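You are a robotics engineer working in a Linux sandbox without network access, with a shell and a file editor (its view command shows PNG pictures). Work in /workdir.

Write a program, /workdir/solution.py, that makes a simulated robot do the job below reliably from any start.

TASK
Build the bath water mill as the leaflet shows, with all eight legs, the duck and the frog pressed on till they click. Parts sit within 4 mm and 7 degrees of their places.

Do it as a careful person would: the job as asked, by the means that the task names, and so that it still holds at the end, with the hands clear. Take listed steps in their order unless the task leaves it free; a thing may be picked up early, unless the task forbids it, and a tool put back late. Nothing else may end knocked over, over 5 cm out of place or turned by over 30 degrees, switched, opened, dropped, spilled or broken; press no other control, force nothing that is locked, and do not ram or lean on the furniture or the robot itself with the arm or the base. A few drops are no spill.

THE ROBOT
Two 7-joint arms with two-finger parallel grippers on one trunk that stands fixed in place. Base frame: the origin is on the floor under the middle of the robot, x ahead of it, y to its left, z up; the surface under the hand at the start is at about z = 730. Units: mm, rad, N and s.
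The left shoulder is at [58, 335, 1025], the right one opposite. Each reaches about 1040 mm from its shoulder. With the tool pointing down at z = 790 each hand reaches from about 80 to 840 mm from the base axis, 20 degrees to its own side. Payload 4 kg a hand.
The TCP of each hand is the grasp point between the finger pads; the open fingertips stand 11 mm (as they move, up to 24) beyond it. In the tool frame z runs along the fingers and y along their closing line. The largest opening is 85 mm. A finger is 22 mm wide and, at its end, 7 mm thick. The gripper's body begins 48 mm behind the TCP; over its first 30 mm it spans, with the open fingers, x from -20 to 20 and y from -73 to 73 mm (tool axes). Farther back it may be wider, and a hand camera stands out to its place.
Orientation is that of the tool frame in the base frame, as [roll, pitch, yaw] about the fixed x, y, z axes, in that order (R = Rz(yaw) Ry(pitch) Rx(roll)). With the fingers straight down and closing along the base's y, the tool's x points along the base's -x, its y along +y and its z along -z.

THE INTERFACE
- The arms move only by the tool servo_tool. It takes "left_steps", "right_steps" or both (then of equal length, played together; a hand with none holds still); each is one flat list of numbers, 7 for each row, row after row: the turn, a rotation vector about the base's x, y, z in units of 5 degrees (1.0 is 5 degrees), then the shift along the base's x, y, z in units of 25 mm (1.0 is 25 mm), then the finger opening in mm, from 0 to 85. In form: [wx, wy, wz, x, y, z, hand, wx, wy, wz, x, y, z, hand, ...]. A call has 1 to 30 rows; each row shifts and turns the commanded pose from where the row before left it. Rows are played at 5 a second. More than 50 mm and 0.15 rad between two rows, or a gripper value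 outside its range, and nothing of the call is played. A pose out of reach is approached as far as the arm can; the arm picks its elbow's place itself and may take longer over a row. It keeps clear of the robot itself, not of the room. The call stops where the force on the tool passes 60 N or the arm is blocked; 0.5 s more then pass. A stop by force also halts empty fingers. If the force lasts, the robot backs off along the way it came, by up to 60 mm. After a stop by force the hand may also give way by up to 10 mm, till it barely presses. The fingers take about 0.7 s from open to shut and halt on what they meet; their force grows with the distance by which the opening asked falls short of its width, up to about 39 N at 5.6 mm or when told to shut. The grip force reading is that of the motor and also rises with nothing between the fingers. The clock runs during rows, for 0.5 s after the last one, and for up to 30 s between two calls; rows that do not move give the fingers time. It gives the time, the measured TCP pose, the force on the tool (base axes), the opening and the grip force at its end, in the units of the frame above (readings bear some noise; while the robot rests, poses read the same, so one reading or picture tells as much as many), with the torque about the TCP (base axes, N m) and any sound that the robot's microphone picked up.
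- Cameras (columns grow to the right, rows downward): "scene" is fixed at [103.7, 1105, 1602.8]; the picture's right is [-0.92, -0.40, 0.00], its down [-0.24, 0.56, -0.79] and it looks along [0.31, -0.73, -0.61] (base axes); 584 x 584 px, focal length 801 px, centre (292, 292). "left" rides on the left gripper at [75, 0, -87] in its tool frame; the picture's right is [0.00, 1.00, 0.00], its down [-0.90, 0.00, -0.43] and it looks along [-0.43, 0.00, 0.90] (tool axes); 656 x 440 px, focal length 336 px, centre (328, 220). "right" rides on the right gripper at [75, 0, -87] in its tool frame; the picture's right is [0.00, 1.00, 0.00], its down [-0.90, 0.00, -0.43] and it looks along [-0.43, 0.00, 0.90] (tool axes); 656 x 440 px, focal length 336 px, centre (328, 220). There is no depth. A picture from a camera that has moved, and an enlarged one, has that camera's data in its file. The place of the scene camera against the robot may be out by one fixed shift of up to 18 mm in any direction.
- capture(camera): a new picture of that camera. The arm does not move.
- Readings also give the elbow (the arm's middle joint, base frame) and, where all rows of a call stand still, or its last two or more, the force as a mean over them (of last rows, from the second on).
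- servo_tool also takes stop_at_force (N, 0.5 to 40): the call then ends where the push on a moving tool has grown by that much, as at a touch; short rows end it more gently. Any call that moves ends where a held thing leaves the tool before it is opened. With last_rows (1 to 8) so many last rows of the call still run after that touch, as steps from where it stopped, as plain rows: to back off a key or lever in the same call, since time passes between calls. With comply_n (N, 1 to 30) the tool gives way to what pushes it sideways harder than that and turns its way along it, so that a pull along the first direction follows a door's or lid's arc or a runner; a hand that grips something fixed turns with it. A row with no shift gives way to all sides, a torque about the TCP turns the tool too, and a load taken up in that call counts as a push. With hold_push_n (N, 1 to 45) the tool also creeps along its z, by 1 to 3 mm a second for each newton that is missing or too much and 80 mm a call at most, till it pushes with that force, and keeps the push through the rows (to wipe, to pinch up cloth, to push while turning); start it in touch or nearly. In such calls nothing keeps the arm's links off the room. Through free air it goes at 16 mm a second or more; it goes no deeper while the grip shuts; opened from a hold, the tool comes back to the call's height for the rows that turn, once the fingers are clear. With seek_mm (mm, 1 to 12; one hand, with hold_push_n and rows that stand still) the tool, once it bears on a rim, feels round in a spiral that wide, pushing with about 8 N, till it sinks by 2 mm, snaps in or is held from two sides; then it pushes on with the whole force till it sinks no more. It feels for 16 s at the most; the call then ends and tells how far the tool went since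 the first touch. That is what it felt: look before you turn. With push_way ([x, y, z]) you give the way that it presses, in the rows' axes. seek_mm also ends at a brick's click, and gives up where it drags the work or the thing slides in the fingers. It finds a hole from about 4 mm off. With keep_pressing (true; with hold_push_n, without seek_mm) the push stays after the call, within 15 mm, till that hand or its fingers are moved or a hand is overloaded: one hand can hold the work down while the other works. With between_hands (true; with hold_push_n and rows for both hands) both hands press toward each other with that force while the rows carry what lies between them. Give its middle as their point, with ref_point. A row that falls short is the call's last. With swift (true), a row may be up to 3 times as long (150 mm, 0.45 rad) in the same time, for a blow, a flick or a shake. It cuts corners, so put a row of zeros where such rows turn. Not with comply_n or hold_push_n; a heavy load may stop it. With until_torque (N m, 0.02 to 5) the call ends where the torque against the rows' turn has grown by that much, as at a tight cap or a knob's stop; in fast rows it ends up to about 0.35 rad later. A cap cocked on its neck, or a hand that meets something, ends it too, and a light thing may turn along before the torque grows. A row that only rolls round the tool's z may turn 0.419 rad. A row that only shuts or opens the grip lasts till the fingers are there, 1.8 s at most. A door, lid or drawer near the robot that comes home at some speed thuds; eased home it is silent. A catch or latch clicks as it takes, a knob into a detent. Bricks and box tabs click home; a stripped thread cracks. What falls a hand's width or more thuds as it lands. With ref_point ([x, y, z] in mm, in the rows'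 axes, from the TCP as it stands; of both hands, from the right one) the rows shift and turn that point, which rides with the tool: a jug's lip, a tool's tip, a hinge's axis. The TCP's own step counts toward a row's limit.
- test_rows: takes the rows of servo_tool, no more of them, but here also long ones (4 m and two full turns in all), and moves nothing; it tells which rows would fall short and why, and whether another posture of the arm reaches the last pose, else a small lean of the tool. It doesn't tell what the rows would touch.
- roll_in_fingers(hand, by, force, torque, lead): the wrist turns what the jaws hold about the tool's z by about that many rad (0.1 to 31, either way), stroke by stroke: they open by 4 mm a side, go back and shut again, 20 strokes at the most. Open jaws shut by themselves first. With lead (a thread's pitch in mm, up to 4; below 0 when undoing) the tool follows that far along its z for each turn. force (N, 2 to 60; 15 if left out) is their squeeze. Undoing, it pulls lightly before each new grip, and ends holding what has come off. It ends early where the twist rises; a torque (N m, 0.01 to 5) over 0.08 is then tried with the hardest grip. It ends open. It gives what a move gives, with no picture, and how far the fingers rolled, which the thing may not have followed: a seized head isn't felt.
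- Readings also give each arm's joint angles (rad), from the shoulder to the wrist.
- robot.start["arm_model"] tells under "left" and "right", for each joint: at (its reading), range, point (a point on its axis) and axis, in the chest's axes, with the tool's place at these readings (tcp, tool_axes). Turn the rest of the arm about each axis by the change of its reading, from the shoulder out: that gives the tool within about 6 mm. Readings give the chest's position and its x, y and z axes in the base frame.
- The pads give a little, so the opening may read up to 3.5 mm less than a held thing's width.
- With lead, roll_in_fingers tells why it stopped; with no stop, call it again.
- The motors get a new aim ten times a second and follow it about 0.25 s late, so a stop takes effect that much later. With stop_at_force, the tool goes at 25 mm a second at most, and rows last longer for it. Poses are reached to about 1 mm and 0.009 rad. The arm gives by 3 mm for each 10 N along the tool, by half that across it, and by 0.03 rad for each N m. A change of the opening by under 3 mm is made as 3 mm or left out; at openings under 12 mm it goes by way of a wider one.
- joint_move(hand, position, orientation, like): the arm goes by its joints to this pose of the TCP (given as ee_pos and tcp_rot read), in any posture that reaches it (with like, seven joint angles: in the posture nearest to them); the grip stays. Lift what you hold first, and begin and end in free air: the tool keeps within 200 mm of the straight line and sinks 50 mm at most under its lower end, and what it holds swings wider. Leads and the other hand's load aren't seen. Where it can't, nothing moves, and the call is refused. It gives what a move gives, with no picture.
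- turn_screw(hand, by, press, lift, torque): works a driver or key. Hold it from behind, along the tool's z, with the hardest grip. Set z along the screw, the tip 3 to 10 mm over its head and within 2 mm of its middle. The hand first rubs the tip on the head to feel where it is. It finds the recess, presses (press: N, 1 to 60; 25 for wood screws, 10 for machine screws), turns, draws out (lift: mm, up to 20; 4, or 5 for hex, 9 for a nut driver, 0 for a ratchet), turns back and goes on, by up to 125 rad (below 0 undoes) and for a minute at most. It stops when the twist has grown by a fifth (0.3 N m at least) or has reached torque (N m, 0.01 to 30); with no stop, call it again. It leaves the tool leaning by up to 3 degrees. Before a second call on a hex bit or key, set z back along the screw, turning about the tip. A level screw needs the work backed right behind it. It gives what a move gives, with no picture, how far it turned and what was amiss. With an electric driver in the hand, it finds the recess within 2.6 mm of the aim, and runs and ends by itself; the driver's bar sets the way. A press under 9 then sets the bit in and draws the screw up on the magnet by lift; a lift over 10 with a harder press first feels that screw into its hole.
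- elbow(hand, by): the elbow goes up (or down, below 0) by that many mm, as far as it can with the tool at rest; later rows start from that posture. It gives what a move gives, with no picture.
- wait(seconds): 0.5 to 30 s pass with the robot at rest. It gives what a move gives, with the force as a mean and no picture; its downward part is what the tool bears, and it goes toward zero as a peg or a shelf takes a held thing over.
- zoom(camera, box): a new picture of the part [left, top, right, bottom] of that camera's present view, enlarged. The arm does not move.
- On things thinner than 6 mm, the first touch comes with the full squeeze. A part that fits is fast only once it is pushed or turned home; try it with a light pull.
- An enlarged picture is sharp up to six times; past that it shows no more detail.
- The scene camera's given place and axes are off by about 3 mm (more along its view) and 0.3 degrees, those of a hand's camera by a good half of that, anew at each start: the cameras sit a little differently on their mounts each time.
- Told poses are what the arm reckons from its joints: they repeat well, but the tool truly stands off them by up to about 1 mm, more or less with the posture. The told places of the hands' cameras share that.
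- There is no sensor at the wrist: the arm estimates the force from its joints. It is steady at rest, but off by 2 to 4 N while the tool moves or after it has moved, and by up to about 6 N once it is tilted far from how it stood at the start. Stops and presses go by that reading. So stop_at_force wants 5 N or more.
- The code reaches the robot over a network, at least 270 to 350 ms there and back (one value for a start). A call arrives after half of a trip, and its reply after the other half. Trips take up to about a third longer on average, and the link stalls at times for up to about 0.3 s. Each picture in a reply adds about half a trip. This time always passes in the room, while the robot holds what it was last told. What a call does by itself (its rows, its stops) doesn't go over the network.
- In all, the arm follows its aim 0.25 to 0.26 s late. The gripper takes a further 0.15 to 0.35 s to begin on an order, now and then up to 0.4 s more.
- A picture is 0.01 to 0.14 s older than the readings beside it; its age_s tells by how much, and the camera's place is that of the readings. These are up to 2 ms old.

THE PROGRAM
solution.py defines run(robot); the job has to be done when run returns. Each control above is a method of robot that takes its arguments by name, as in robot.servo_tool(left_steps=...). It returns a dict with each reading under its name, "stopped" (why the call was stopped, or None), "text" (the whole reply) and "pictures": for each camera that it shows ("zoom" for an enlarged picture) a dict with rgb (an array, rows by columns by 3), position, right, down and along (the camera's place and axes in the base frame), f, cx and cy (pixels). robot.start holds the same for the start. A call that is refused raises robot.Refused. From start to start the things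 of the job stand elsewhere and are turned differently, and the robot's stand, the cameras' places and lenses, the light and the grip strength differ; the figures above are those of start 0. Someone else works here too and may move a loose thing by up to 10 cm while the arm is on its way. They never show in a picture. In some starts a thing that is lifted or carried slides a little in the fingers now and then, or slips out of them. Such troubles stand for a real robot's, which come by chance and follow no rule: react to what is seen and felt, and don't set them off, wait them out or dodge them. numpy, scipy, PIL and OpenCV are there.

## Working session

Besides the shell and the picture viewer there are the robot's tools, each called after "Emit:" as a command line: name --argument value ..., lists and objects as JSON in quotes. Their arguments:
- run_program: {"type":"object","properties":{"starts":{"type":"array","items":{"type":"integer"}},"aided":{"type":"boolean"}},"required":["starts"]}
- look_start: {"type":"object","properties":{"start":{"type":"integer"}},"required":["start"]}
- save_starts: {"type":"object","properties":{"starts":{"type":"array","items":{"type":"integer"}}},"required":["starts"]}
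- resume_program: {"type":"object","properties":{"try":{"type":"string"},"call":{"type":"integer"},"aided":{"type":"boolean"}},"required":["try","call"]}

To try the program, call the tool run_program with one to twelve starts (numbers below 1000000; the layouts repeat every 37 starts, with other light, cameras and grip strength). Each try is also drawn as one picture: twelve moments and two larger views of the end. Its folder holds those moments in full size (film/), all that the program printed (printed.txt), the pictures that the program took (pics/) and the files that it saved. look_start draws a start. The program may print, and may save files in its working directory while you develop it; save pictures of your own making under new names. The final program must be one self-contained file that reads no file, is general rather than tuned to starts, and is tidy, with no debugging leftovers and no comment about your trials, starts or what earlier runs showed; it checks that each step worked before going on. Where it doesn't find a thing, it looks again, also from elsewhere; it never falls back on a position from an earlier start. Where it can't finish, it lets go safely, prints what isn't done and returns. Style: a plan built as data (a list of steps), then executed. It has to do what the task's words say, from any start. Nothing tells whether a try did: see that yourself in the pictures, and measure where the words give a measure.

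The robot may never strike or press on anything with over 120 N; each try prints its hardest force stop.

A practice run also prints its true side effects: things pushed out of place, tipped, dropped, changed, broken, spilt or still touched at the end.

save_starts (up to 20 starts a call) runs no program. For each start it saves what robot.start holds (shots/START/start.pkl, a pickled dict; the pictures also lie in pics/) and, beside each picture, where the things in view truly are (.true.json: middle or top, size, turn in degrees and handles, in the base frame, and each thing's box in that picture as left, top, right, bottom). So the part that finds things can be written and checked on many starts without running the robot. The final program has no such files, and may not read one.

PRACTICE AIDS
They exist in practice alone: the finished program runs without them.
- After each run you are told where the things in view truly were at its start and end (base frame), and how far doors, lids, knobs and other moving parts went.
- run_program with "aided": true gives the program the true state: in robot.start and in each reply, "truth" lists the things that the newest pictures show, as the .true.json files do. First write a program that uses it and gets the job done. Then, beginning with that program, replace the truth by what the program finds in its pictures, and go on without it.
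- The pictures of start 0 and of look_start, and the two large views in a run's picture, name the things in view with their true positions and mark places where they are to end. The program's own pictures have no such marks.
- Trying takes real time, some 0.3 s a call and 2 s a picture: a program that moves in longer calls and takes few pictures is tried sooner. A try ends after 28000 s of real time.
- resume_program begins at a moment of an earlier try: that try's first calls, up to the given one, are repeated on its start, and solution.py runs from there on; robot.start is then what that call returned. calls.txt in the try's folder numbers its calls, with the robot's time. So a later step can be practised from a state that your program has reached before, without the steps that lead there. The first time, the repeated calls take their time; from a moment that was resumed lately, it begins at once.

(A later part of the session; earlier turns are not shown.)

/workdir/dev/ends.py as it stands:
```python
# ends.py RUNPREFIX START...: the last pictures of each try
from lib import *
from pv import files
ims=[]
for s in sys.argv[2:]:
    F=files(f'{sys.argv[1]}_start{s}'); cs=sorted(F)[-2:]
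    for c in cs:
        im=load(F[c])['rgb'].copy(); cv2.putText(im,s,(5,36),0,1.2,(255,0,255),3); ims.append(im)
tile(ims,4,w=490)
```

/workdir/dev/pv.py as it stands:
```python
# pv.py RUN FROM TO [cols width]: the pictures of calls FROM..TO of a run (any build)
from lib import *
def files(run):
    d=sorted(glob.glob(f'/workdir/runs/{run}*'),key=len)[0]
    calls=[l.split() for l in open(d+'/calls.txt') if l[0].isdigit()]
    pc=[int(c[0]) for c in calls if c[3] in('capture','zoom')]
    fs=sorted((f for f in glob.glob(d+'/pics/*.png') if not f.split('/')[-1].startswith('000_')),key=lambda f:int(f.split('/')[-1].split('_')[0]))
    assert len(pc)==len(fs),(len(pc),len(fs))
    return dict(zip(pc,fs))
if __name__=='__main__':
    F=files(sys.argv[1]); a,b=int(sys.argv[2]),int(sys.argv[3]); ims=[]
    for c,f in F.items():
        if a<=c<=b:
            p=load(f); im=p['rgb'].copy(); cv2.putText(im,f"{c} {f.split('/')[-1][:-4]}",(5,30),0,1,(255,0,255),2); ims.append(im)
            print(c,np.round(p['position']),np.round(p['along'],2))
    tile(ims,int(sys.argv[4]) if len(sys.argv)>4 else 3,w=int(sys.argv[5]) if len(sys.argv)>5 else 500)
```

View /workdir/tmp/a.png

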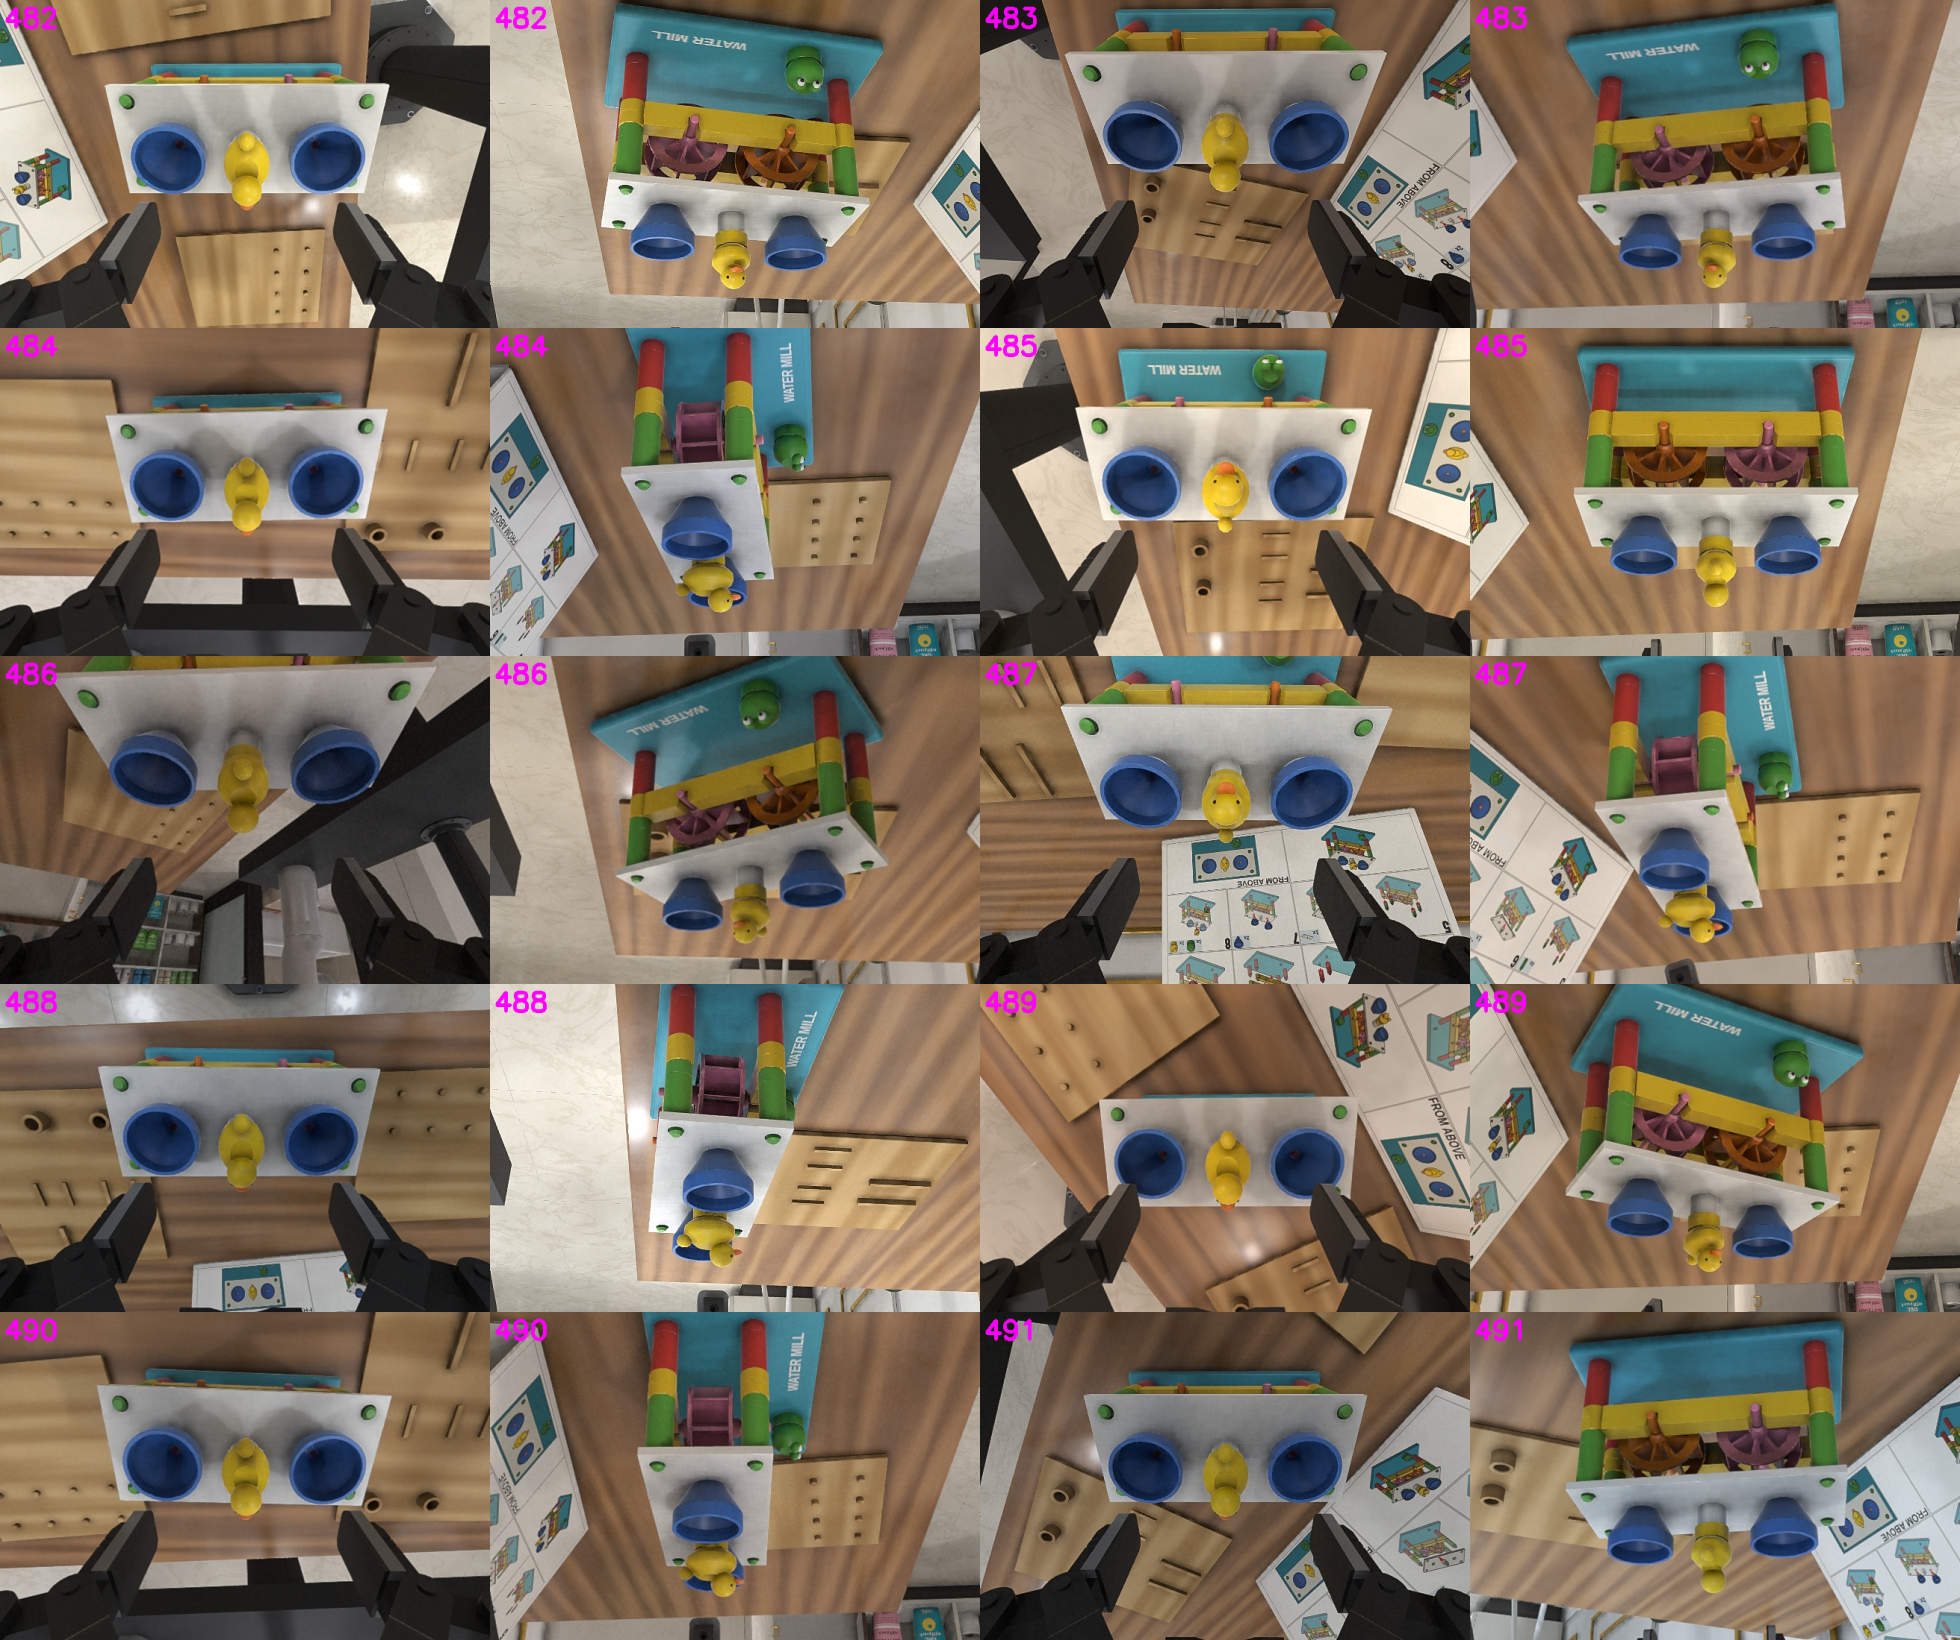

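Emit:
run_program --starts '[449,480,492,493,494,495,496,497,498,499,500,501]'

```text
start 449: the program ran to its end; ended at 1662 s after 941 calls; force stops 0; side effects: none; picture: runs/053_start449/film.png
truly, at the start (base frame, mm): water mill base middle [451.0, -32.0, 744.0], turned -146.0 degrees; yellow notched beam middle [510.0, 270.0, 755.0], turned -90.0 degrees; yellow notched beam middle [552.0, 223.0, 755.0], turned 87.0 degrees; orange paddle wheel middle [494.0, -235.0, 774.0], turned -89.0 degrees; pink paddle wheel middle [496.0, -342.0, 774.0], turned -89.0 degrees; white mill deck middle [600.0, -315.0, 764.0], turned -89.0 degrees; blue mill hopper middle [371.0, -230.0, 766.0], turned -89.0 degrees; blue mill hopper middle [332.0, -314.0, 764.0], turned 146.0 degrees; red mill leg middle [565.0, 361.0, 748.0], turned 32.0 degrees; green mill leg middle [454.0, 417.0, 742.0], turned 138.0 degrees; red mill leg middle [371.0, 295.0, 748.0], turned 26.0 degrees; green mill leg middle [413.0, 434.0, 740.0], turned 40.0 degrees; red mill leg middle [359.0, 215.0, 748.0], turned 98.0 degrees; green mill leg middle [434.0, 284.0, 748.0], turned 45.0 degrees; red mill leg middle [362.0, 154.0, 748.0], turned 26.0 degrees; green mill leg middle [309.0, 146.0, 740.0], turned 117.0 degrees
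truly, at the end (base frame, mm): water mill base middle [450.0, -32.0, 744.0], turned -146.0 degrees; yellow notched beam middle [481.0, -79.0, 813.0], turned -146.0 degrees; yellow notched beam middle [441.0, -19.0, 813.0], turned 34.0 degrees; orange paddle wheel middle [496.0, -25.0, 812.0], turned 34.0 degrees; pink paddle wheel middle [425.0, -72.0, 812.0], turned -146.0 degrees; white mill deck middle [461.0, -48.0, 888.0], turned -146.0 degrees; blue mill hopper middle [510.0, -16.0, 887.0], turned -88.0 degrees; blue mill hopper middle [414.0, -81.0, 887.0], turned -87.0 degrees; red mill leg middle [403.0, -132.0, 777.0], turned 55.0 degrees; green mill leg middle [403.0, -132.0, 851.0], turned 41.0 degrees; red mill leg middle [520.0, 35.0, 777.0], turned 81.0 degrees; green mill leg middle [520.0, 35.0, 851.0], turned -130.0 degrees; red mill leg middle [560.0, -25.0, 777.0], turned 64.0 degrees; green mill leg middle [363.0, -72.0, 851.0], turned 74.0 degrees; red mill leg middle [363.0, -72.0, 777.0], turned 130.0 degrees; green mill leg middle [560.0, -25.0, 851.0], turned -71.0 degrees
The mill is built.

start 480: the program ran to its end; ended at 1813 s after 1053 calls; force stops 0; side effects: none; picture: runs/053_start480/film.png
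truly, at the start (base frame, mm): water mill base middle [567.0, 54.0, 744.0], turned -171.0 degrees; yellow notched beam middle [568.0, 373.0, 755.0], turned -91.0 degrees; yellow notched beam middle [633.0, 372.0, 755.0], turned -91.0 degrees; orange paddle wheel middle [572.0, -143.0, 774.0], turned -89.0 degrees; pink paddle wheel middle [574.0, -250.0, 774.0], turned -89.0 degrees; white mill deck middle [678.0, -224.0, 764.0], turned -89.0 degrees; blue mill hopper middle [431.0, -99.0, 764.0], turned -101.0 degrees; blue mill hopper middle [418.0, -213.0, 764.0], turned 134.0 degrees; red mill leg middle [448.0, 515.0, 746.0], turned 23.0 degrees; green mill leg middle [526.0, 408.0, 748.0], turned 20.0 degrees; red mill leg middle [345.0, 460.0, 741.0], turned 169.0 degrees; green mill leg middle [480.0, 521.0, 744.0], turned 156.0 degrees; red mill leg middle [415.0, 383.0, 748.0], turned -32.0 degrees; green mill leg middle [476.0, 430.0, 749.0], turned 22.0 degrees; red mill leg middle [399.0, 227.0, 740.0], turned -20.0 degrees; green mill leg middle [518.0, 262.0, 749.0], turned -47.0 degrees
truly, at the end (base frame, mm): water mill base middle [570.0, 53.0, 744.0], turned -172.0 degrees; yellow notched beam middle [568.0, 69.0, 813.0], turned -172.0 degrees; yellow notched beam middle [578.0, -3.0, 813.0], turned 8.0 degrees; orange paddle wheel middle [616.0, 39.0, 812.0], turned -172.0 degrees; pink paddle wheel middle [530.0, 27.0, 812.0], turned 8.0 degrees; white mill deck middle [573.0, 33.0, 888.0], turned 8.0 degrees; blue mill hopper middle [516.0, 26.0, 887.0], turned 179.0 degrees; blue mill hopper middle [631.0, 41.0, 887.0], turned -47.0 degrees; red mill leg middle [474.0, 55.0, 777.0], turned -11.0 degrees; green mill leg middle [662.0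, 82.0, 851.0], turned -15.0 degrees; red mill leg middle [662.0, 82.0, 777.0], turned 103.0 degrees; green mill leg middle [672.0, 11.0, 851.0], turned 118.0 degrees; red mill leg middle [672.0, 11.0, 777.0], turned 177.0 degrees; green mill leg middle [484.0, -16.0, 851.0], turned 43.0 degrees; red mill leg middle [484.0, -16.0, 777.0], turned 61.0 degrees; green mill leg middle [474.0, 55.0, 851.0], turned 163.0 degrees
Step 3: the fingers met something by the beam.
The mill is built.

start 492: the program ran to its end; ended at 2665 s after 1432 calls; force stops 0; side effects: none; picture: runs/053_start492/film.png
truly, at the start (base frame, mm): water mill base middle [621.0, 95.0, 744.0], turned -174.0 degrees; yellow notched beam middle [687.0, 420.0, 755.0], turned 94.0 degrees; yellow notched beam middle [733.0, 373.0, 755.0], turned -92.0 degrees; orange paddle wheel middle [646.0, -135.0, 774.0], turned -89.0 degrees; pink paddle wheel middle [647.0, -242.0, 774.0], turned -89.0 degrees; white mill deck middle [806.0, -278.0, 760.0], turned 81.0 degrees; blue mill hopper middle [514.0, -90.0, 764.0], turned -123.0 degrees; blue mill hopper middle [524.0, -219.0, 766.0], turned -89.0 degrees; red mill leg middle [526.0, 495.0, 748.0], turned -142.0 degrees; green mill leg middle [578.0, 504.0, 748.0], turned -157.0 degrees; red mill leg middle [544.0, 409.0, 768.0], turned -92.0 degrees; green mill leg middle [630.0, 493.0, 748.0], turned 86.0 degrees; red mill leg middle [624.0, 450.0, 749.0], turned 103.0 degrees; green mill leg middle [544.0, 314.0, 749.0], turned -103.0 degrees; red mill leg middle [523.0, 263.0, 748.0], turned 2.0 degrees; green mill leg middle [482.0, 360.0, 740.0], turned 67.0 degrees
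truly, at the end (base frame, mm): water mill base middle [622.0, 95.0, 744.0], turned -174.0 degrees; yellow notched beam middle [627.0, 39.0, 814.0], turned -174.0 degrees; yellow notched beam middle [620.0, 111.0, 813.0], turned 6.0 degrees; orange paddle wheel middle [666.0, 80.0, 812.0], turned -174.0 degrees; pink paddle wheel middle [580.0, 71.0, 812.0], turned 6.0 degrees; white mill deck middle [624.0, 76.0, 888.0], turned -174.0 degrees; blue mill hopper middle [681.0, 82.0, 887.0], turned -65.0 degrees; blue mill hopper middle [566.0, 69.0, 887.0], turned 12.0 degrees; red mill leg middle [533.0, 29.0, 777.0], turned 71.0 degrees; green mill leg middle [722.0, 50.0, 851.0], turned -156.0 degrees; red mill leg middle [722.0, 50.0, 777.0], turned 67.0 degrees; green mill leg middle [714.0, 121.0, 851.0], turned -137.0 degrees; red mill leg middle [526.0, 101.0, 777.0], turned 89.0 degrees; green mill leg middle [525.0, 101.0, 851.0], turned -63.0 degrees; red mill leg middle [714.0, 121.0, 777.0], turned 85.0 degrees; green mill leg middle [533.0, 29.0, 851.0], turned -146.0 degrees
Step 8: the right arm was stopped: stopped (right hand): the held thing left the tool; the commanded pose is now the measured one.
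Step 8: the duck slipped out.
Step 8: the duck is not where it was.
Step 8: the duck is not where it was.
Step 8: the duck is not where it was.
The mill is built.

start 493: the program ran to its end; ended at 2340 s after 1290 calls; force stops 0; side effects: none; picture: runs/053_start493/film.png
truly, at the start (base frame, mm): water mill base middle [512.0, -66.0, 744.0], turned -85.0 degrees; yellow notched beam middle [610.0, 220.0, 755.0], turned -90.0 degrees; yellow notched beam middle [682.0, 153.0, 755.0], turned 89.0 degrees; orange paddle wheel middle [600.0, -277.0, 774.0], turned -90.0 degrees; pink paddle wheel middle [600.0, -384.0, 774.0], turned -90.0 degrees; white mill deck middle [705.0, -360.0, 764.0], turned -90.0 degrees; blue mill hopper middle [440.0, -240.0, 764.0], turned -89.0 degrees; blue mill hopper middle [477.0, -360.0, 766.0], turned -90.0 degrees; red mill leg middle [515.0, 294.0, 748.0], turned 35.0 degrees; green mill leg middle [399.0, 293.0, 741.0], turned -13.0 degrees; red mill leg middle [462.0, 193.0, 749.0], turned 1.0 degrees; green mill leg middle [407.0, 418.0, 741.0], turned -36.0 degrees; red mill leg middle [515.0, 186.0, 749.0], turned -27.0 degrees; green mill leg middle [543.0, 232.0, 749.0], turned 95.0 degrees; red mill leg middle [459.0, 139.0, 748.0], turned 55.0 degrees; green mill leg middle [540.0, 136.0, 768.0], turned -90.0 degrees
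truly, at the end (base frame, mm): water mill base middle [513.0, -67.0, 744.0], turned -85.0 degrees; yellow notched beam middle [497.0, -68.0, 813.0], turned 95.0 degrees; yellow notched beam middle [568.0, -61.0, 813.0], turned 95.0 degrees; orange paddle wheel middle [528.0, -21.0, 812.0], turned 95.0 degrees; pink paddle wheel middle [537.0, -107.0, 812.0], turned -85.0 degrees; white mill deck middle [532.0, -65.0, 888.0], turned 95.0 degrees; blue mill hopper middle [527.0, -7.0, 887.0], turned 56.0 degrees; blue mill hopper middle [538.0, -122.0, 887.0], turned 25.0 degrees; red mill leg middle [577.0, -156.0, 777.0], turned 81.0 degrees; green mill leg middle [505.0, -162.0, 851.0], turned -82.0 degrees; red mill leg middle [560.0, 33.0, 777.0], turned -143.0 degrees; green mill leg middle [560.0, 33.0, 851.0], turned -67.0 degrees; red mill leg middle [488.0, 27.0, 777.0], turned -11.0 degrees; green mill leg middle [488.0, 27.0, 851.0], turned -65.0 degrees; red mill leg middle [505.0, -163.0, 777.0], turned 129.0 degrees; green mill leg middle [577.0, -156.0, 851.0], turned 47.0 degrees
Step 2: the red leg has moved.
Step 2: the red leg is not where it was.
Step 5: the green leg slipped out.
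Step 8: the duck slipped out.
The mill is built.

start 494: the program ran to its end; ended at 1716 s after 1026 calls; force stops 0; side effects: none; picture: runs/053_start494/film.png
truly, at the start (base frame, mm): water mill base middle [451.0, -96.0, 744.0], turned -9.0 degrees; yellow notched beam middle [512.0, 197.0, 755.0], turned -90.0 degrees; yellow notched beam middle [577.0, 197.0, 755.0], turned -90.0 degrees; orange paddle wheel middle [500.0, -277.0, 774.0], turned -90.0 degrees; pink paddle wheel middle [500.0, -384.0, 774.0], turned -90.0 degrees; white mill deck middle [671.0, -409.0, 759.0], turned 97.0 degrees; blue mill hopper middle [377.0, -270.0, 766.0], turned -90.0 degrees; blue mill hopper middle [470.0, -470.0, 764.0], turned -162.0 degrees; red mill leg middle [362.0, 319.0, 748.0], turned -176.0 degrees; green mill leg middle [467.0, 315.0, 748.0], turned 35.0 degrees; red mill leg middle [466.0, 165.0, 749.0], turned -51.0 degrees; green mill leg middle [442.0, 226.0, 768.0], turned -90.0 degrees; red mill leg middle [438.0, 265.0, 748.0], turned 40.0 degrees; green mill leg middle [401.0, 370.0, 741.0], turned -45.0 degrees; red mill leg middle [318.0, 307.0, 741.0], turned -143.0 degrees; green mill leg middle [322.0, 78.0, 740.0], turned -44.0 degrees
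truly, at the end (base frame, mm): water mill base middle [452.0, -97.0, 744.0], turned -9.0 degrees; yellow notched beam middle [449.0, -112.0, 813.0], turned -9.0 degrees; yellow notched beam middle [460.0, -42.0, 813.0], turned -9.0 degrees; orange paddle wheel middle [412.0, -71.0, 812.0], turned 171.0 degrees; pink paddle wheel middle [497.0, -84.0, 812.0], turned -9.0 degrees; white mill deck middle [455.0, -77.0, 888.0], turned 171.0 degrees; blue mill hopper middle [397.0, -69.0, 887.0], turned -108.0 degrees; blue mill hopper middle [511.0, -86.0, 887.0], turned -65.0 degrees; red mill leg middle [555.0, -57.0, 777.0], turned -173.0 degrees; green mill leg middle [355.0, -97.0, 851.0], turned 63.0 degrees; red mill leg middle [543.0, -128.0, 777.0], turned -133.0 degrees; green mill leg middle [554.0, -57.0, 851.0], turned 43.0 degrees; red mill leg middle [355.0, -97.0, 777.0], turned -42.0 degrees; green mill leg middle [543.0, -128.0, 851.0], turned -45.0 degrees; red mill leg middle [367.0, -26.0, 777.0], turned -121.0 degrees; green mill leg middle [367.0, -26.0, 851.0], turned 52.0 degrees
The mill is built.

start 495: the program ran to its end; ended at 1845 s after 1071 calls; force stops 0; side effects: none; picture: runs/053_start495/film.png
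truly, at the start (base frame, mm): water mill base middle [545.0, 90.0, 744.0], turned -16.0 degrees; yellow notched beam middle [560.0, 370.0, 755.0], turned -90.0 degrees; yellow notched beam middle [610.0, 347.0, 755.0], turned -98.0 degrees; orange paddle wheel middle [556.0, -124.0, 774.0], turned -91.0 degrees; pink paddle wheel middle [555.0, -231.0, 774.0], turned -91.0 degrees; white mill deck middle [660.0, -208.0, 764.0], turned -91.0 degrees; blue mill hopper middle [433.0, -116.0, 766.0], turned -91.0 degrees; blue mill hopper middle [399.0, -207.0, 764.0], turned 76.0 degrees; red mill leg middle [511.0, 520.0, 740.0], turned 173.0 degrees; green mill leg middle [591.0, 519.0, 740.0], turned 45.0 degrees; red mill leg middle [393.0, 478.0, 746.0], turned 109.0 degrees; green mill leg middle [513.0, 393.0, 749.0], turned -54.0 degrees; red mill leg middle [463.0, 325.0, 749.0], turned -28.0 degrees; green mill leg middle [437.0, 421.0, 749.0], turned 47.0 degrees; red mill leg middle [364.0, 333.0, 740.0], turned 87.0 degrees; green mill leg middle [501.0, 196.0, 740.0], turned 86.0 degrees
truly, at the end (base frame, mm): water mill base middle [545.0, 90.0, 744.0], turned -16.0 degrees; yellow notched beam middle [561.0, 145.0, 813.0], turned -16.0 degrees; yellow notched beam middle [541.0, 75.0, 813.0], turned 164.0 degrees; orange paddle wheel middle [509.0, 123.0, 812.0], turned 164.0 degrees; pink paddle wheel middle [592.0, 99.0, 812.0], turned 164.0 degrees; white mill deck middle [551.0, 110.0, 888.0], turned 164.0 degrees; blue mill hopper middle [608.0, 94.0, 887.0], turned 94.0 degrees; blue mill hopper middle [496.0, 125.0, 887.0], turned 62.0 degrees; red mill leg middle [450.0, 101.0, 777.0], turned -62.0 degrees; green mill leg middle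 [633.0, 49.0, 851.0], turned -157.0 degrees; red mill leg middle [652.0, 118.0, 777.0], turned 31.0 degrees; green mill leg middle [469.0, 170.0, 851.0], turned 70.0 degrees; red mill leg middle [469.0, 170.0, 777.0], turned -58.0 degrees; green mill leg middle [652.0, 119.0, 851.0], turned -140.0 degrees; red mill leg middle [632.0, 49.0, 777.0], turned -149.0 degrees; green mill leg middle [450.0, 101.0, 851.0], turned -7.0 degrees
Step 2: the red leg has moved.
Step 2: the red leg is not where it was.
The mill is built.

start 496: the program ran to its end; ended at 2088 s after 1173 calls; force stops 0; side effects: none; picture: runs/053_start496/film.png
truly, at the start (base frame, mm): water mill base middle [578.0, 4.0, 744.0], turned -13.0 degrees; yellow notched beam middle [610.0, 320.0, 755.0], turned -90.0 degrees; yellow notched beam middle [675.0, 320.0, 755.0], turned -90.0 degrees; orange paddle wheel middle [603.0, -184.0, 774.0], turned -85.0 degrees; pink paddle wheel middle [613.0, -291.0, 774.0], turned -85.0 degrees; white mill deck middle [767.0, -320.0, 761.0], turned -73.0 degrees; blue mill hopper middle [455.0, -147.0, 764.0], turned 93.0 degrees; blue mill hopper middle [425.0, -321.0, 747.0], turned 126.0 degrees; red mill leg middle [490.0, 514.0, 741.0], turned 69.0 degrees; green mill leg middle [548.0, 548.0, 741.0], turned -87.0 degrees; red mill leg middle [465.0, 350.0, 749.0], turned -178.0 degrees; green mill leg middle [498.0, 401.0, 748.0], turned 168.0 degrees; red mill leg middle [602.0, 467.0, 742.0], turned 25.0 degrees; green mill leg middle [539.0, 328.0, 748.0], turned 43.0 degrees; red mill leg middle [414.0, 247.0, 740.0], turned 145.0 degrees; green mill leg middle [418.0, 352.0, 740.0], turned -50.0 degrees
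truly, at the end (base frame, mm): water mill base middle [579.0, 4.0, 744.0], turned -13.0 degrees; yellow notched beam middle [576.0, -12.0, 813.0], turned 167.0 degrees; yellow notched beam middle [592.0, 59.0, 813.0], turned -13.0 degrees; orange paddle wheel middle [541.0, 33.0, 812.0], turned 167.0 degrees; pink paddle wheel middle [625.0, 15.0, 812.0], turned 167.0 degrees; white mill deck middle [584.0, 23.0, 888.0], turned -13.0 degrees; blue mill hopper middle [641.0, 10.0, 887.0], turned 1.0 degrees; blue mill hopper middle [527.0, 37.0, 887.0], turned 71.0 degrees; red mill leg middle [668.0, -33.0, 777.0], turned 179.0 degrees; green mill leg middle [668.0, -33.0, 851.0], turned 30.0 degrees; red mill leg middle [483.0, 10.0, 777.0], turned -70.0 degrees; green mill leg middle [499.0, 80.0, 851.0], turned -147.0 degrees; red mill leg middle [684.0, 37.0, 777.0], turned 76.0 degrees; green mill leg middle [483.0, 9.0, 851.0], turned -106.0 degrees; red mill leg middle [499.0, 80.0, 777.0], turned -67.0 degrees; green mill leg middle [684.0, 37.0, 851.0], turned -172.0 degrees
Step 4: the orange wheel slipped out.
Step 7: the left arm was stopped: stopped (left hand): the held thing left the tool; the commanded pose is now the measured one.
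Step 7: the hopper slipped out.
The mill is built.

start 497: the program ran to its end; ended at 1893 s after 1097 calls; force stops 0; side effects: none; picture: runs/053_start497/film.png
truly, at the start (base frame, mm): water mill base middle [545.0, -30.0, 744.0], turned -12.0 degrees; yellow notched beam middle [583.0, 343.0, 755.0], turned -87.0 degrees; yellow notched beam middle [625.0, 270.0, 755.0], turned -90.0 degrees; orange paddle wheel middle [558.0, -241.0, 774.0], turned -71.0 degrees; pink paddle wheel middle [579.0, -342.0, 774.0], turned -87.0 degrees; white mill deck middle [682.0, -312.0, 764.0], turned -87.0 degrees; blue mill hopper middle [415.0, -179.0, 756.0], turned -86.0 degrees; blue mill hopper middle [454.0, -325.0, 766.0], turned -87.0 degrees; red mill leg middle [528.0, 293.0, 748.0], turned 111.0 degrees; green mill leg middle [384.0, 331.0, 740.0], turned 161.0 degrees; red mill leg middle [476.0, 281.0, 749.0], turned -130.0 degrees; green mill leg middle [491.0, 418.0, 740.0], turned -171.0 degrees; red mill leg middle [395.0, 229.0, 746.0], turned -115.0 degrees; green mill leg middle [471.0, 335.0, 748.0], turned 175.0 degrees; red mill leg middle [559.0, 195.0, 749.0], turned 5.0 degrees; green mill leg middle [382.0, 131.0, 740.0], turned 58.0 degrees
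truly, at the end (base frame, mm): water mill base middle [545.0, -30.0, 744.0], turned -11.0 degrees; yellow notched beam middle [556.0, 25.0, 813.0], turned 169.0 degrees; yellow notched beam middle [542.0, -46.0, 813.0], turned -11.0 degrees; orange paddle wheel middle [507.0, -2.0, 812.0], turned -11.0 degrees; pink paddle wheel middle [591.0, -19.0, 812.0], turned 169.0 degrees; white mill deck middle [549.0, -12.0, 888.0], turned -11.0 degrees; blue mill hopper middle [493.0, -1.0, 887.0], turned 37.0 degrees; blue mill hopper middle [606.0, -23.0, 887.0], turned 169.0 degrees; red mill leg middle [635.0, -64.0, 777.0], turned -69.0 degrees; green mill leg middle [463.0, 43.0, 851.0], turned 3.0 degrees; red mill leg middle [449.0, -28.0, 777.0], turned -123.0 degrees; green mill leg middle [449.0, -28.0, 851.0], turned -144.0 degrees; red mill leg middle [649.0, 7.0, 777.0], turned -125.0 degrees; green mill leg middle [649.0, 6.0, 851.0], turned -129.0 degrees; red mill leg middle [462.0, 43.0, 777.0], turned -171.0 degrees; green mill leg middle [635.0, -64.0, 851.0], turned -160.0 degrees
Step 2: the red leg has moved.
Step 2: the red leg is not where it was.
The mill is built.

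start 498: the program ran to its end; ended at 1932 s after 1043 calls; force stops 0; side effects: none; picture: runs/053_start498/film.png
truly, at the start (base frame, mm): water mill base middle [482.0, 37.0, 744.0], turned 165.0 degrees; yellow notched beam middle [517.0, 331.0, 755.0], turned -90.0 degrees; yellow notched beam middle [582.0, 331.0, 755.0], turned -90.0 degrees; orange paddle wheel middle [500.0, -166.0, 774.0], turned -80.0 degrees; pink paddle wheel middle [519.0, -272.0, 774.0], turned -80.0 degrees; white mill deck middle [618.0, -229.0, 764.0], turned -80.0 degrees; blue mill hopper middle [347.0, -185.0, 764.0], turned 9.0 degrees; blue mill hopper middle [394.0, -269.0, 766.0], turned -80.0 degrees; red mill leg middle [398.0, 290.0, 748.0], turned 107.0 degrees; green mill leg middle [458.0, 321.0, 749.0], turned -114.0 degrees; red mill leg middle [350.0, 387.0, 746.0], turned -80.0 degrees; green mill leg middle [457.0, 530.0, 741.0], turned 43.0 degrees; red mill leg middle [523.0, 497.0, 741.0], turned -155.0 degrees; green mill leg middle [447.0, 303.0, 768.0], turned -90.0 degrees; red mill leg middle [410.0, 223.0, 749.0], turned -38.0 degrees; green mill leg middle [501.0, 192.0, 745.0], turned -30.0 degrees
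truly, at the end (base frame, mm): water mill base middle [483.0, 36.0, 744.0], turned 165.0 degrees; yellow notched beam middle [469.0, -18.0, 813.0], turned -15.0 degrees; yellow notched beam middle [487.0, 51.0, 813.0], turned -15.0 degrees; orange paddle wheel middle [519.0, 5.0, 812.0], turned -15.0 degrees; pink paddle wheel middle [436.0, 27.0, 812.0], turned -15.0 degrees; white mill deck middle [478.0, 16.0, 888.0], turned 165.0 degrees; blue mill hopper middle [534.0, 1.0, 887.0], turned 35.0 degrees; blue mill hopper middle [422.0, 32.0, 887.0], turned -153.0 degrees; red mill leg middle [395.0, 76.0, 777.0], turned -43.0 degrees; green mill leg middle [377.0, 6.0, 851.0], turned 74.0 degrees; red mill leg middle [579.0, 27.0, 777.0], turned 131.0 degrees; green mill leg middle [560.0, -43.0, 851.0], turned 53.0 degrees; red mill leg middle [560.0, -43.0, 777.0], turned -149.0 degrees; green mill leg middle [579.0, 27.0, 851.0], turned -70.0 degrees; red mill leg middle [376.0, 6.0, 777.0], turned -117.0 degrees; green mill leg middle [395.0, 76.0, 851.0], turned 22.0 degrees
The mill is built.

start 499: the program ran to its end; ended at 1933 s after 1083 calls; force stops 0; side effects: none; picture: runs/053_start499/film.png
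truly, at the start (base frame, mm): water mill base middle [565.0, 30.0, 744.0], turned -90.0 degrees; yellow notched beam middle [560.0, 320.0, 755.0], turned -90.0 degrees; yellow notched beam middle [625.0, 320.0, 755.0], turned -90.0 degrees; orange paddle wheel middle [559.0, -172.0, 774.0], turned -87.0 degrees; pink paddle wheel middle [522.0, -289.0, 773.0], turned 4.0 degrees; white mill deck middle [704.0, -329.0, 760.0], turned 80.0 degrees; blue mill hopper middle [405.0, -114.0, 756.0], turned -85.0 degrees; blue mill hopper middle [412.0, -273.0, 764.0], turned -7.0 degrees; red mill leg middle [412.0, 293.0, 748.0], turned -53.0 degrees; green mill leg middle [405.0, 457.0, 740.0], turned 63.0 degrees; red mill leg middle [495.0, 464.0, 743.0], turned 177.0 degrees; green mill leg middle [467.0, 369.0, 748.0], turned 21.0 degrees; red mill leg middle [548.0, 489.0, 741.0], turned 140.0 degrees; green mill leg middle [521.0, 263.0, 748.0], turned -6.0 degrees; red mill leg middle [610.0, 180.0, 740.0], turned 7.0 degrees; green mill leg middle [403.0, 177.0, 740.0], turned 155.0 degrees
truly, at the end (base frame, mm): water mill base middle [565.0, 30.0, 744.0], turned -90.0 degrees; yellow notched beam middle [621.0, 29.0, 813.0], turned -90.0 degrees; yellow notched beam middle [549.0, 30.0, 813.0], turned 90.0 degrees; orange paddle wheel middle [584.0, 72.0, 812.0], turned 90.0 degrees; pink paddle wheel middle [585.0, -13.0, 812.0], turned -90.0 degrees; white mill deck middle [585.0, 29.0, 888.0], turned -90.0 degrees; blue mill hopper middle [586.0, 87.0, 887.0], turned 47.0 degrees; blue mill hopper middle [585.0, -29.0, 887.0], turned 142.0 degrees; green mill leg middle [549.0, -65.0, 851.0], turned 178.0 degrees; red mill leg middle [549.0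, 125.0, 777.0], turned -149.0 degrees; green mill leg middle [621.0, -66.0, 851.0], turned -47.0 degrees; red mill leg middle [621.0, -65.0, 777.0], turned 14.0 degrees; green mill leg middle [621.0, 124.0, 851.0], turned -160.0 degrees; red mill leg middle [549.0, -65.0, 777.0], turned 69.0 degrees; green mill leg middle [549.0, 125.0, 851.0], turned -71.0 degrees; yellow duck figure middle [585.0, 29.0, 920.0], turned -90.0 degrees
Step 2: the left hand fell short.
Step 2: the red leg slipped out.
The mill is built.

start 500: the program ran to its end; ended at 1695 s after 974 calls; force stops 0; side effects: none; picture: runs/053_start500/film.png
truly, at the start (base frame, mm): water mill base middle [548.0, 112.0, 744.0], turned 7.0 degrees; yellow notched beam middle [610.0, 420.0, 755.0], turned -90.0 degrees; yellow notched beam middle [675.0, 420.0, 755.0], turned -90.0 degrees; orange paddle wheel middle [600.0, -77.0, 774.0], turned -90.0 degrees; pink paddle wheel middle [600.0, -184.0, 774.0], turned -90.0 degrees; white mill deck middle [705.0, -160.0, 764.0], turned -90.0 degrees; blue mill hopper middle [451.0, -41.0, 764.0], turned -108.0 degrees; blue mill hopper middle [443.0, -179.0, 764.0], turned 97.0 degrees; red mill leg middle [526.0, 375.0, 749.0], turned -156.0 degrees; green mill leg middle [537.0, 414.0, 748.0], turned -102.0 degrees; red mill leg middle [467.0, 492.0, 748.0], turned -152.0 degrees; green mill leg middle [566.0, 543.0, 748.0], turned -163.0 degrees; red mill leg middle [460.0, 561.0, 745.0], turned 159.0 degrees; green mill leg middle [511.0, 539.0, 748.0], turned -138.0 degrees; red mill leg middle [531.0, 284.0, 746.0], turned -136.0 degrees; green mill leg middle [643.0, 274.0, 740.0], turned -163.0 degrees
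truly, at the end (base frame, mm): water mill base middle [548.0, 111.0, 744.0], turned 8.0 degrees; yellow notched beam middle [541.0, 166.0, 813.0], turned -173.0 degrees; yellow notched beam middle [550.0, 95.0, 813.0], turned -172.0 degrees; orange paddle wheel middle [503.0, 125.0, 812.0], turned 7.0 degrees; pink paddle wheel middle [588.0, 136.0, 812.0], turned 8.0 degrees; white mill deck middle [546.0, 130.0, 888.0], turned 7.0 degrees; blue mill hopper middle [604.0, 137.0, 887.0], turned 9.0 degrees; blue mill hopper middle [488.0, 122.0, 887.0], turned -175.0 degrees; red mill leg middle [446.0, 154.0, 777.0], turned 167.0 degrees; green mill leg middle [456.0, 82.0, 851.0], turned -7.0 degrees; red mill leg middle [456.0, 82.0, 777.0], turned 31.0 degrees; green mill leg middle [645.0, 107.0, 851.0], turned -179.0 degrees; red mill leg middle [635.0, 179.0, 777.0], turned -89.0 degrees; green mill leg middle [635.0, 179.0, 851.0], turned 93.0 degrees; red mill leg middle [644.0, 107.0, 777.0], turned -148.0 degrees; green mill leg middle [446.0, 154.0, 851.0], turned 61.0 degrees
Step 2: the red leg is not held fit for its seat.
The mill is built.

start 501: the program ran to its end; ended at 1894 s after 1138 calls; force stops 0; side effects: none; picture: runs/053_start501/film.png
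truly, at the start (base frame, mm): water mill base middle [438.0, 35.0, 744.0], turned 95.0 degrees; yellow notched beam middle [510.0, 320.0, 755.0], turned -90.0 degrees; yellow notched beam middle [575.0, 320.0, 755.0], turned -90.0 degrees; orange paddle wheel middle [517.0, -180.0, 774.0], turned -87.0 degrees; pink paddle wheel middle [523.0, -287.0, 774.0], turned -87.0 degrees; white mill deck middle [626.0, -257.0, 764.0], turned -87.0 degrees; blue mill hopper middle [420.0, -190.0, 764.0], turned -162.0 degrees; blue mill hopper middle [373.0, -298.0, 764.0], turned -97.0 degrees; red mill leg middle [364.0, 439.0, 748.0], turned -91.0 degrees; green mill leg middle [560.0, 468.0, 740.0], turned 158.0 degrees; red mill leg middle [385.0, 348.0, 768.0], turned -90.0 degrees; green mill leg middle [427.0, 366.0, 749.0], turned -40.0 degrees; red mill leg middle [339.0, 317.0, 746.0], turned 111.0 degrees; green mill leg middle [452.0, 442.0, 748.0], turned 67.0 degrees; red mill leg middle [319.0, 265.0, 740.0], turned 123.0 degrees; green mill leg middle [365.0, 219.0, 748.0], turned 60.0 degrees
truly, at the end (base frame, mm): water mill base middle [438.0, 34.0, 744.0], turned 95.0 degrees; yellow notched beam middle [454.0, 36.0, 813.0], turned -85.0 degrees; yellow notched beam middle [382.0, 30.0, 813.0], turned -85.0 degrees; orange paddle wheel middle [422.0, -10.0, 812.0], turned 95.0 degrees; pink paddle wheel middle [414.0, 76.0, 812.0], turned 95.0 degrees; white mill deck middle [418.0, 32.0, 888.0], turned -85.0 degrees; blue mill hopper middle [424.0, -25.0, 887.0], turned -25.0 degrees; blue mill hopper middle [414.0, 90.0, 887.0], turned 176.0 degrees; red mill leg middle [390.0, -65.0, 777.0], turned -116.0 degrees; green mill leg middle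 [375.0, 124.0, 851.0], turned 75.0 degrees; red mill leg middle [462.0, -59.0, 777.0], turned -43.0 degrees; green mill leg middle [390.0, -65.0, 851.0], turned -90.0 degrees; red mill leg middle [447.0, 130.0, 777.0], turned 2.0 degrees; green mill leg middle [462.0, -59.0, 851.0], turned 37.0 degrees; red mill leg middle [375.0, 124.0, 777.0], turned -143.0 degrees; green mill leg middle [446.0, 130.0, 851.0], turned 85.0 degrees
Step 3: the beam has moved.
Step 3: the beam is not where it was.
Step 6: the deck slipped out.
The mill is built.
```

```bash
cd /workdir/dev; cmp ../solution.py ../runs/053_start501/solution.py && echo same; python3 ends.py 053 449 480 492 493 494 495 496 497 498 499 500 501; grep -n -A22 "^def frog_by_its_eyes" ../src/*.py
```

```text
same
../src/44_grasps.py:128:def frog_by_its_eyes(where, view):
../src/44_grasps.py-129-    """The frog's pose, turned about its axis till the rims of its eyes lie on edges of whatever colour.
../src/44_grasps.py-130-
../src/44_grasps.py-131-    Its round body can roll between the pads, which its outline hardly shows.
../src/44_grasps.py-132-    """
../src/44_grasps.py-133-    local, centres, radii = inverse(view.camera) @ where, FROG_EYES[:, :3], FROG_EYES[:, 3]
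../src/44_grasps.py-134-    ring = turn(EZ, np.arange(0, 360, 9)) @ EX
../src/44_grasps.py-135-    spokes = radii[:, None, None] * ring @ align(EZ, point(local, centres.mean(0))).T
../src/44_grasps.py-136-    rims = (apply(local, centres)[:, None] + spokes)[:, :, None]
../src/44_grasps.py-137-    rays = apply(inverse(local), rims - unit(rims) * np.arange(24)[:, None])
../src/44_grasps.py-138-    hidden = (np.linalg.norm(rays[..., None, :] - centres, axis=-1) < radii - 0.15).any(-1)
../src/44_grasps.py-139-    hidden |= beyond(FROG.shape.solids[0].planes, rays) < 0
../src/44_grasps.py-140-    eye, spoke = np.nonzero(~hidden.any(-1))
../src/44_grasps.py-141-    if len(eye) < len(ring):
../src/44_grasps.py-142-        return where
../src/44_grasps.py-143-    slopes = np.stack(np.gradient(np.log(view.rgb + 8), axis=(1, 0)), -1)
../src/44_grasps.py-144-    shifts, degrees, scores = grid(*[np.arange(-14, 15)] * 2), np.arange(-18, 19), []
../src/44_grasps.py-145-    for each in pose(rot=turn(EZ, degrees)):
../src/44_grasps.py-146-        uv = view.pixels(apply(local @ each, centres[eye]) + spokes[eye, spoke])
../src/44_grasps.py-147-        u, v = np.clip(uv + shifts[:, None] + 0.5, 0, view.size - 1).astype(int).T
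../src/44_grasps.py-148-        across = np.linalg.norm(np.sum(slopes[v, u] * ring[spoke, None, None, :2], -1), axis=-1)
../src/44_grasps.py-149-        scores.append(np.tanh(10 * across).mean(0).max())
../src/44_grasps.py-150-    weights = np.exp(10 * (scores - np.max(scores)) / (np.ptp(scores) + 1e-6))
```

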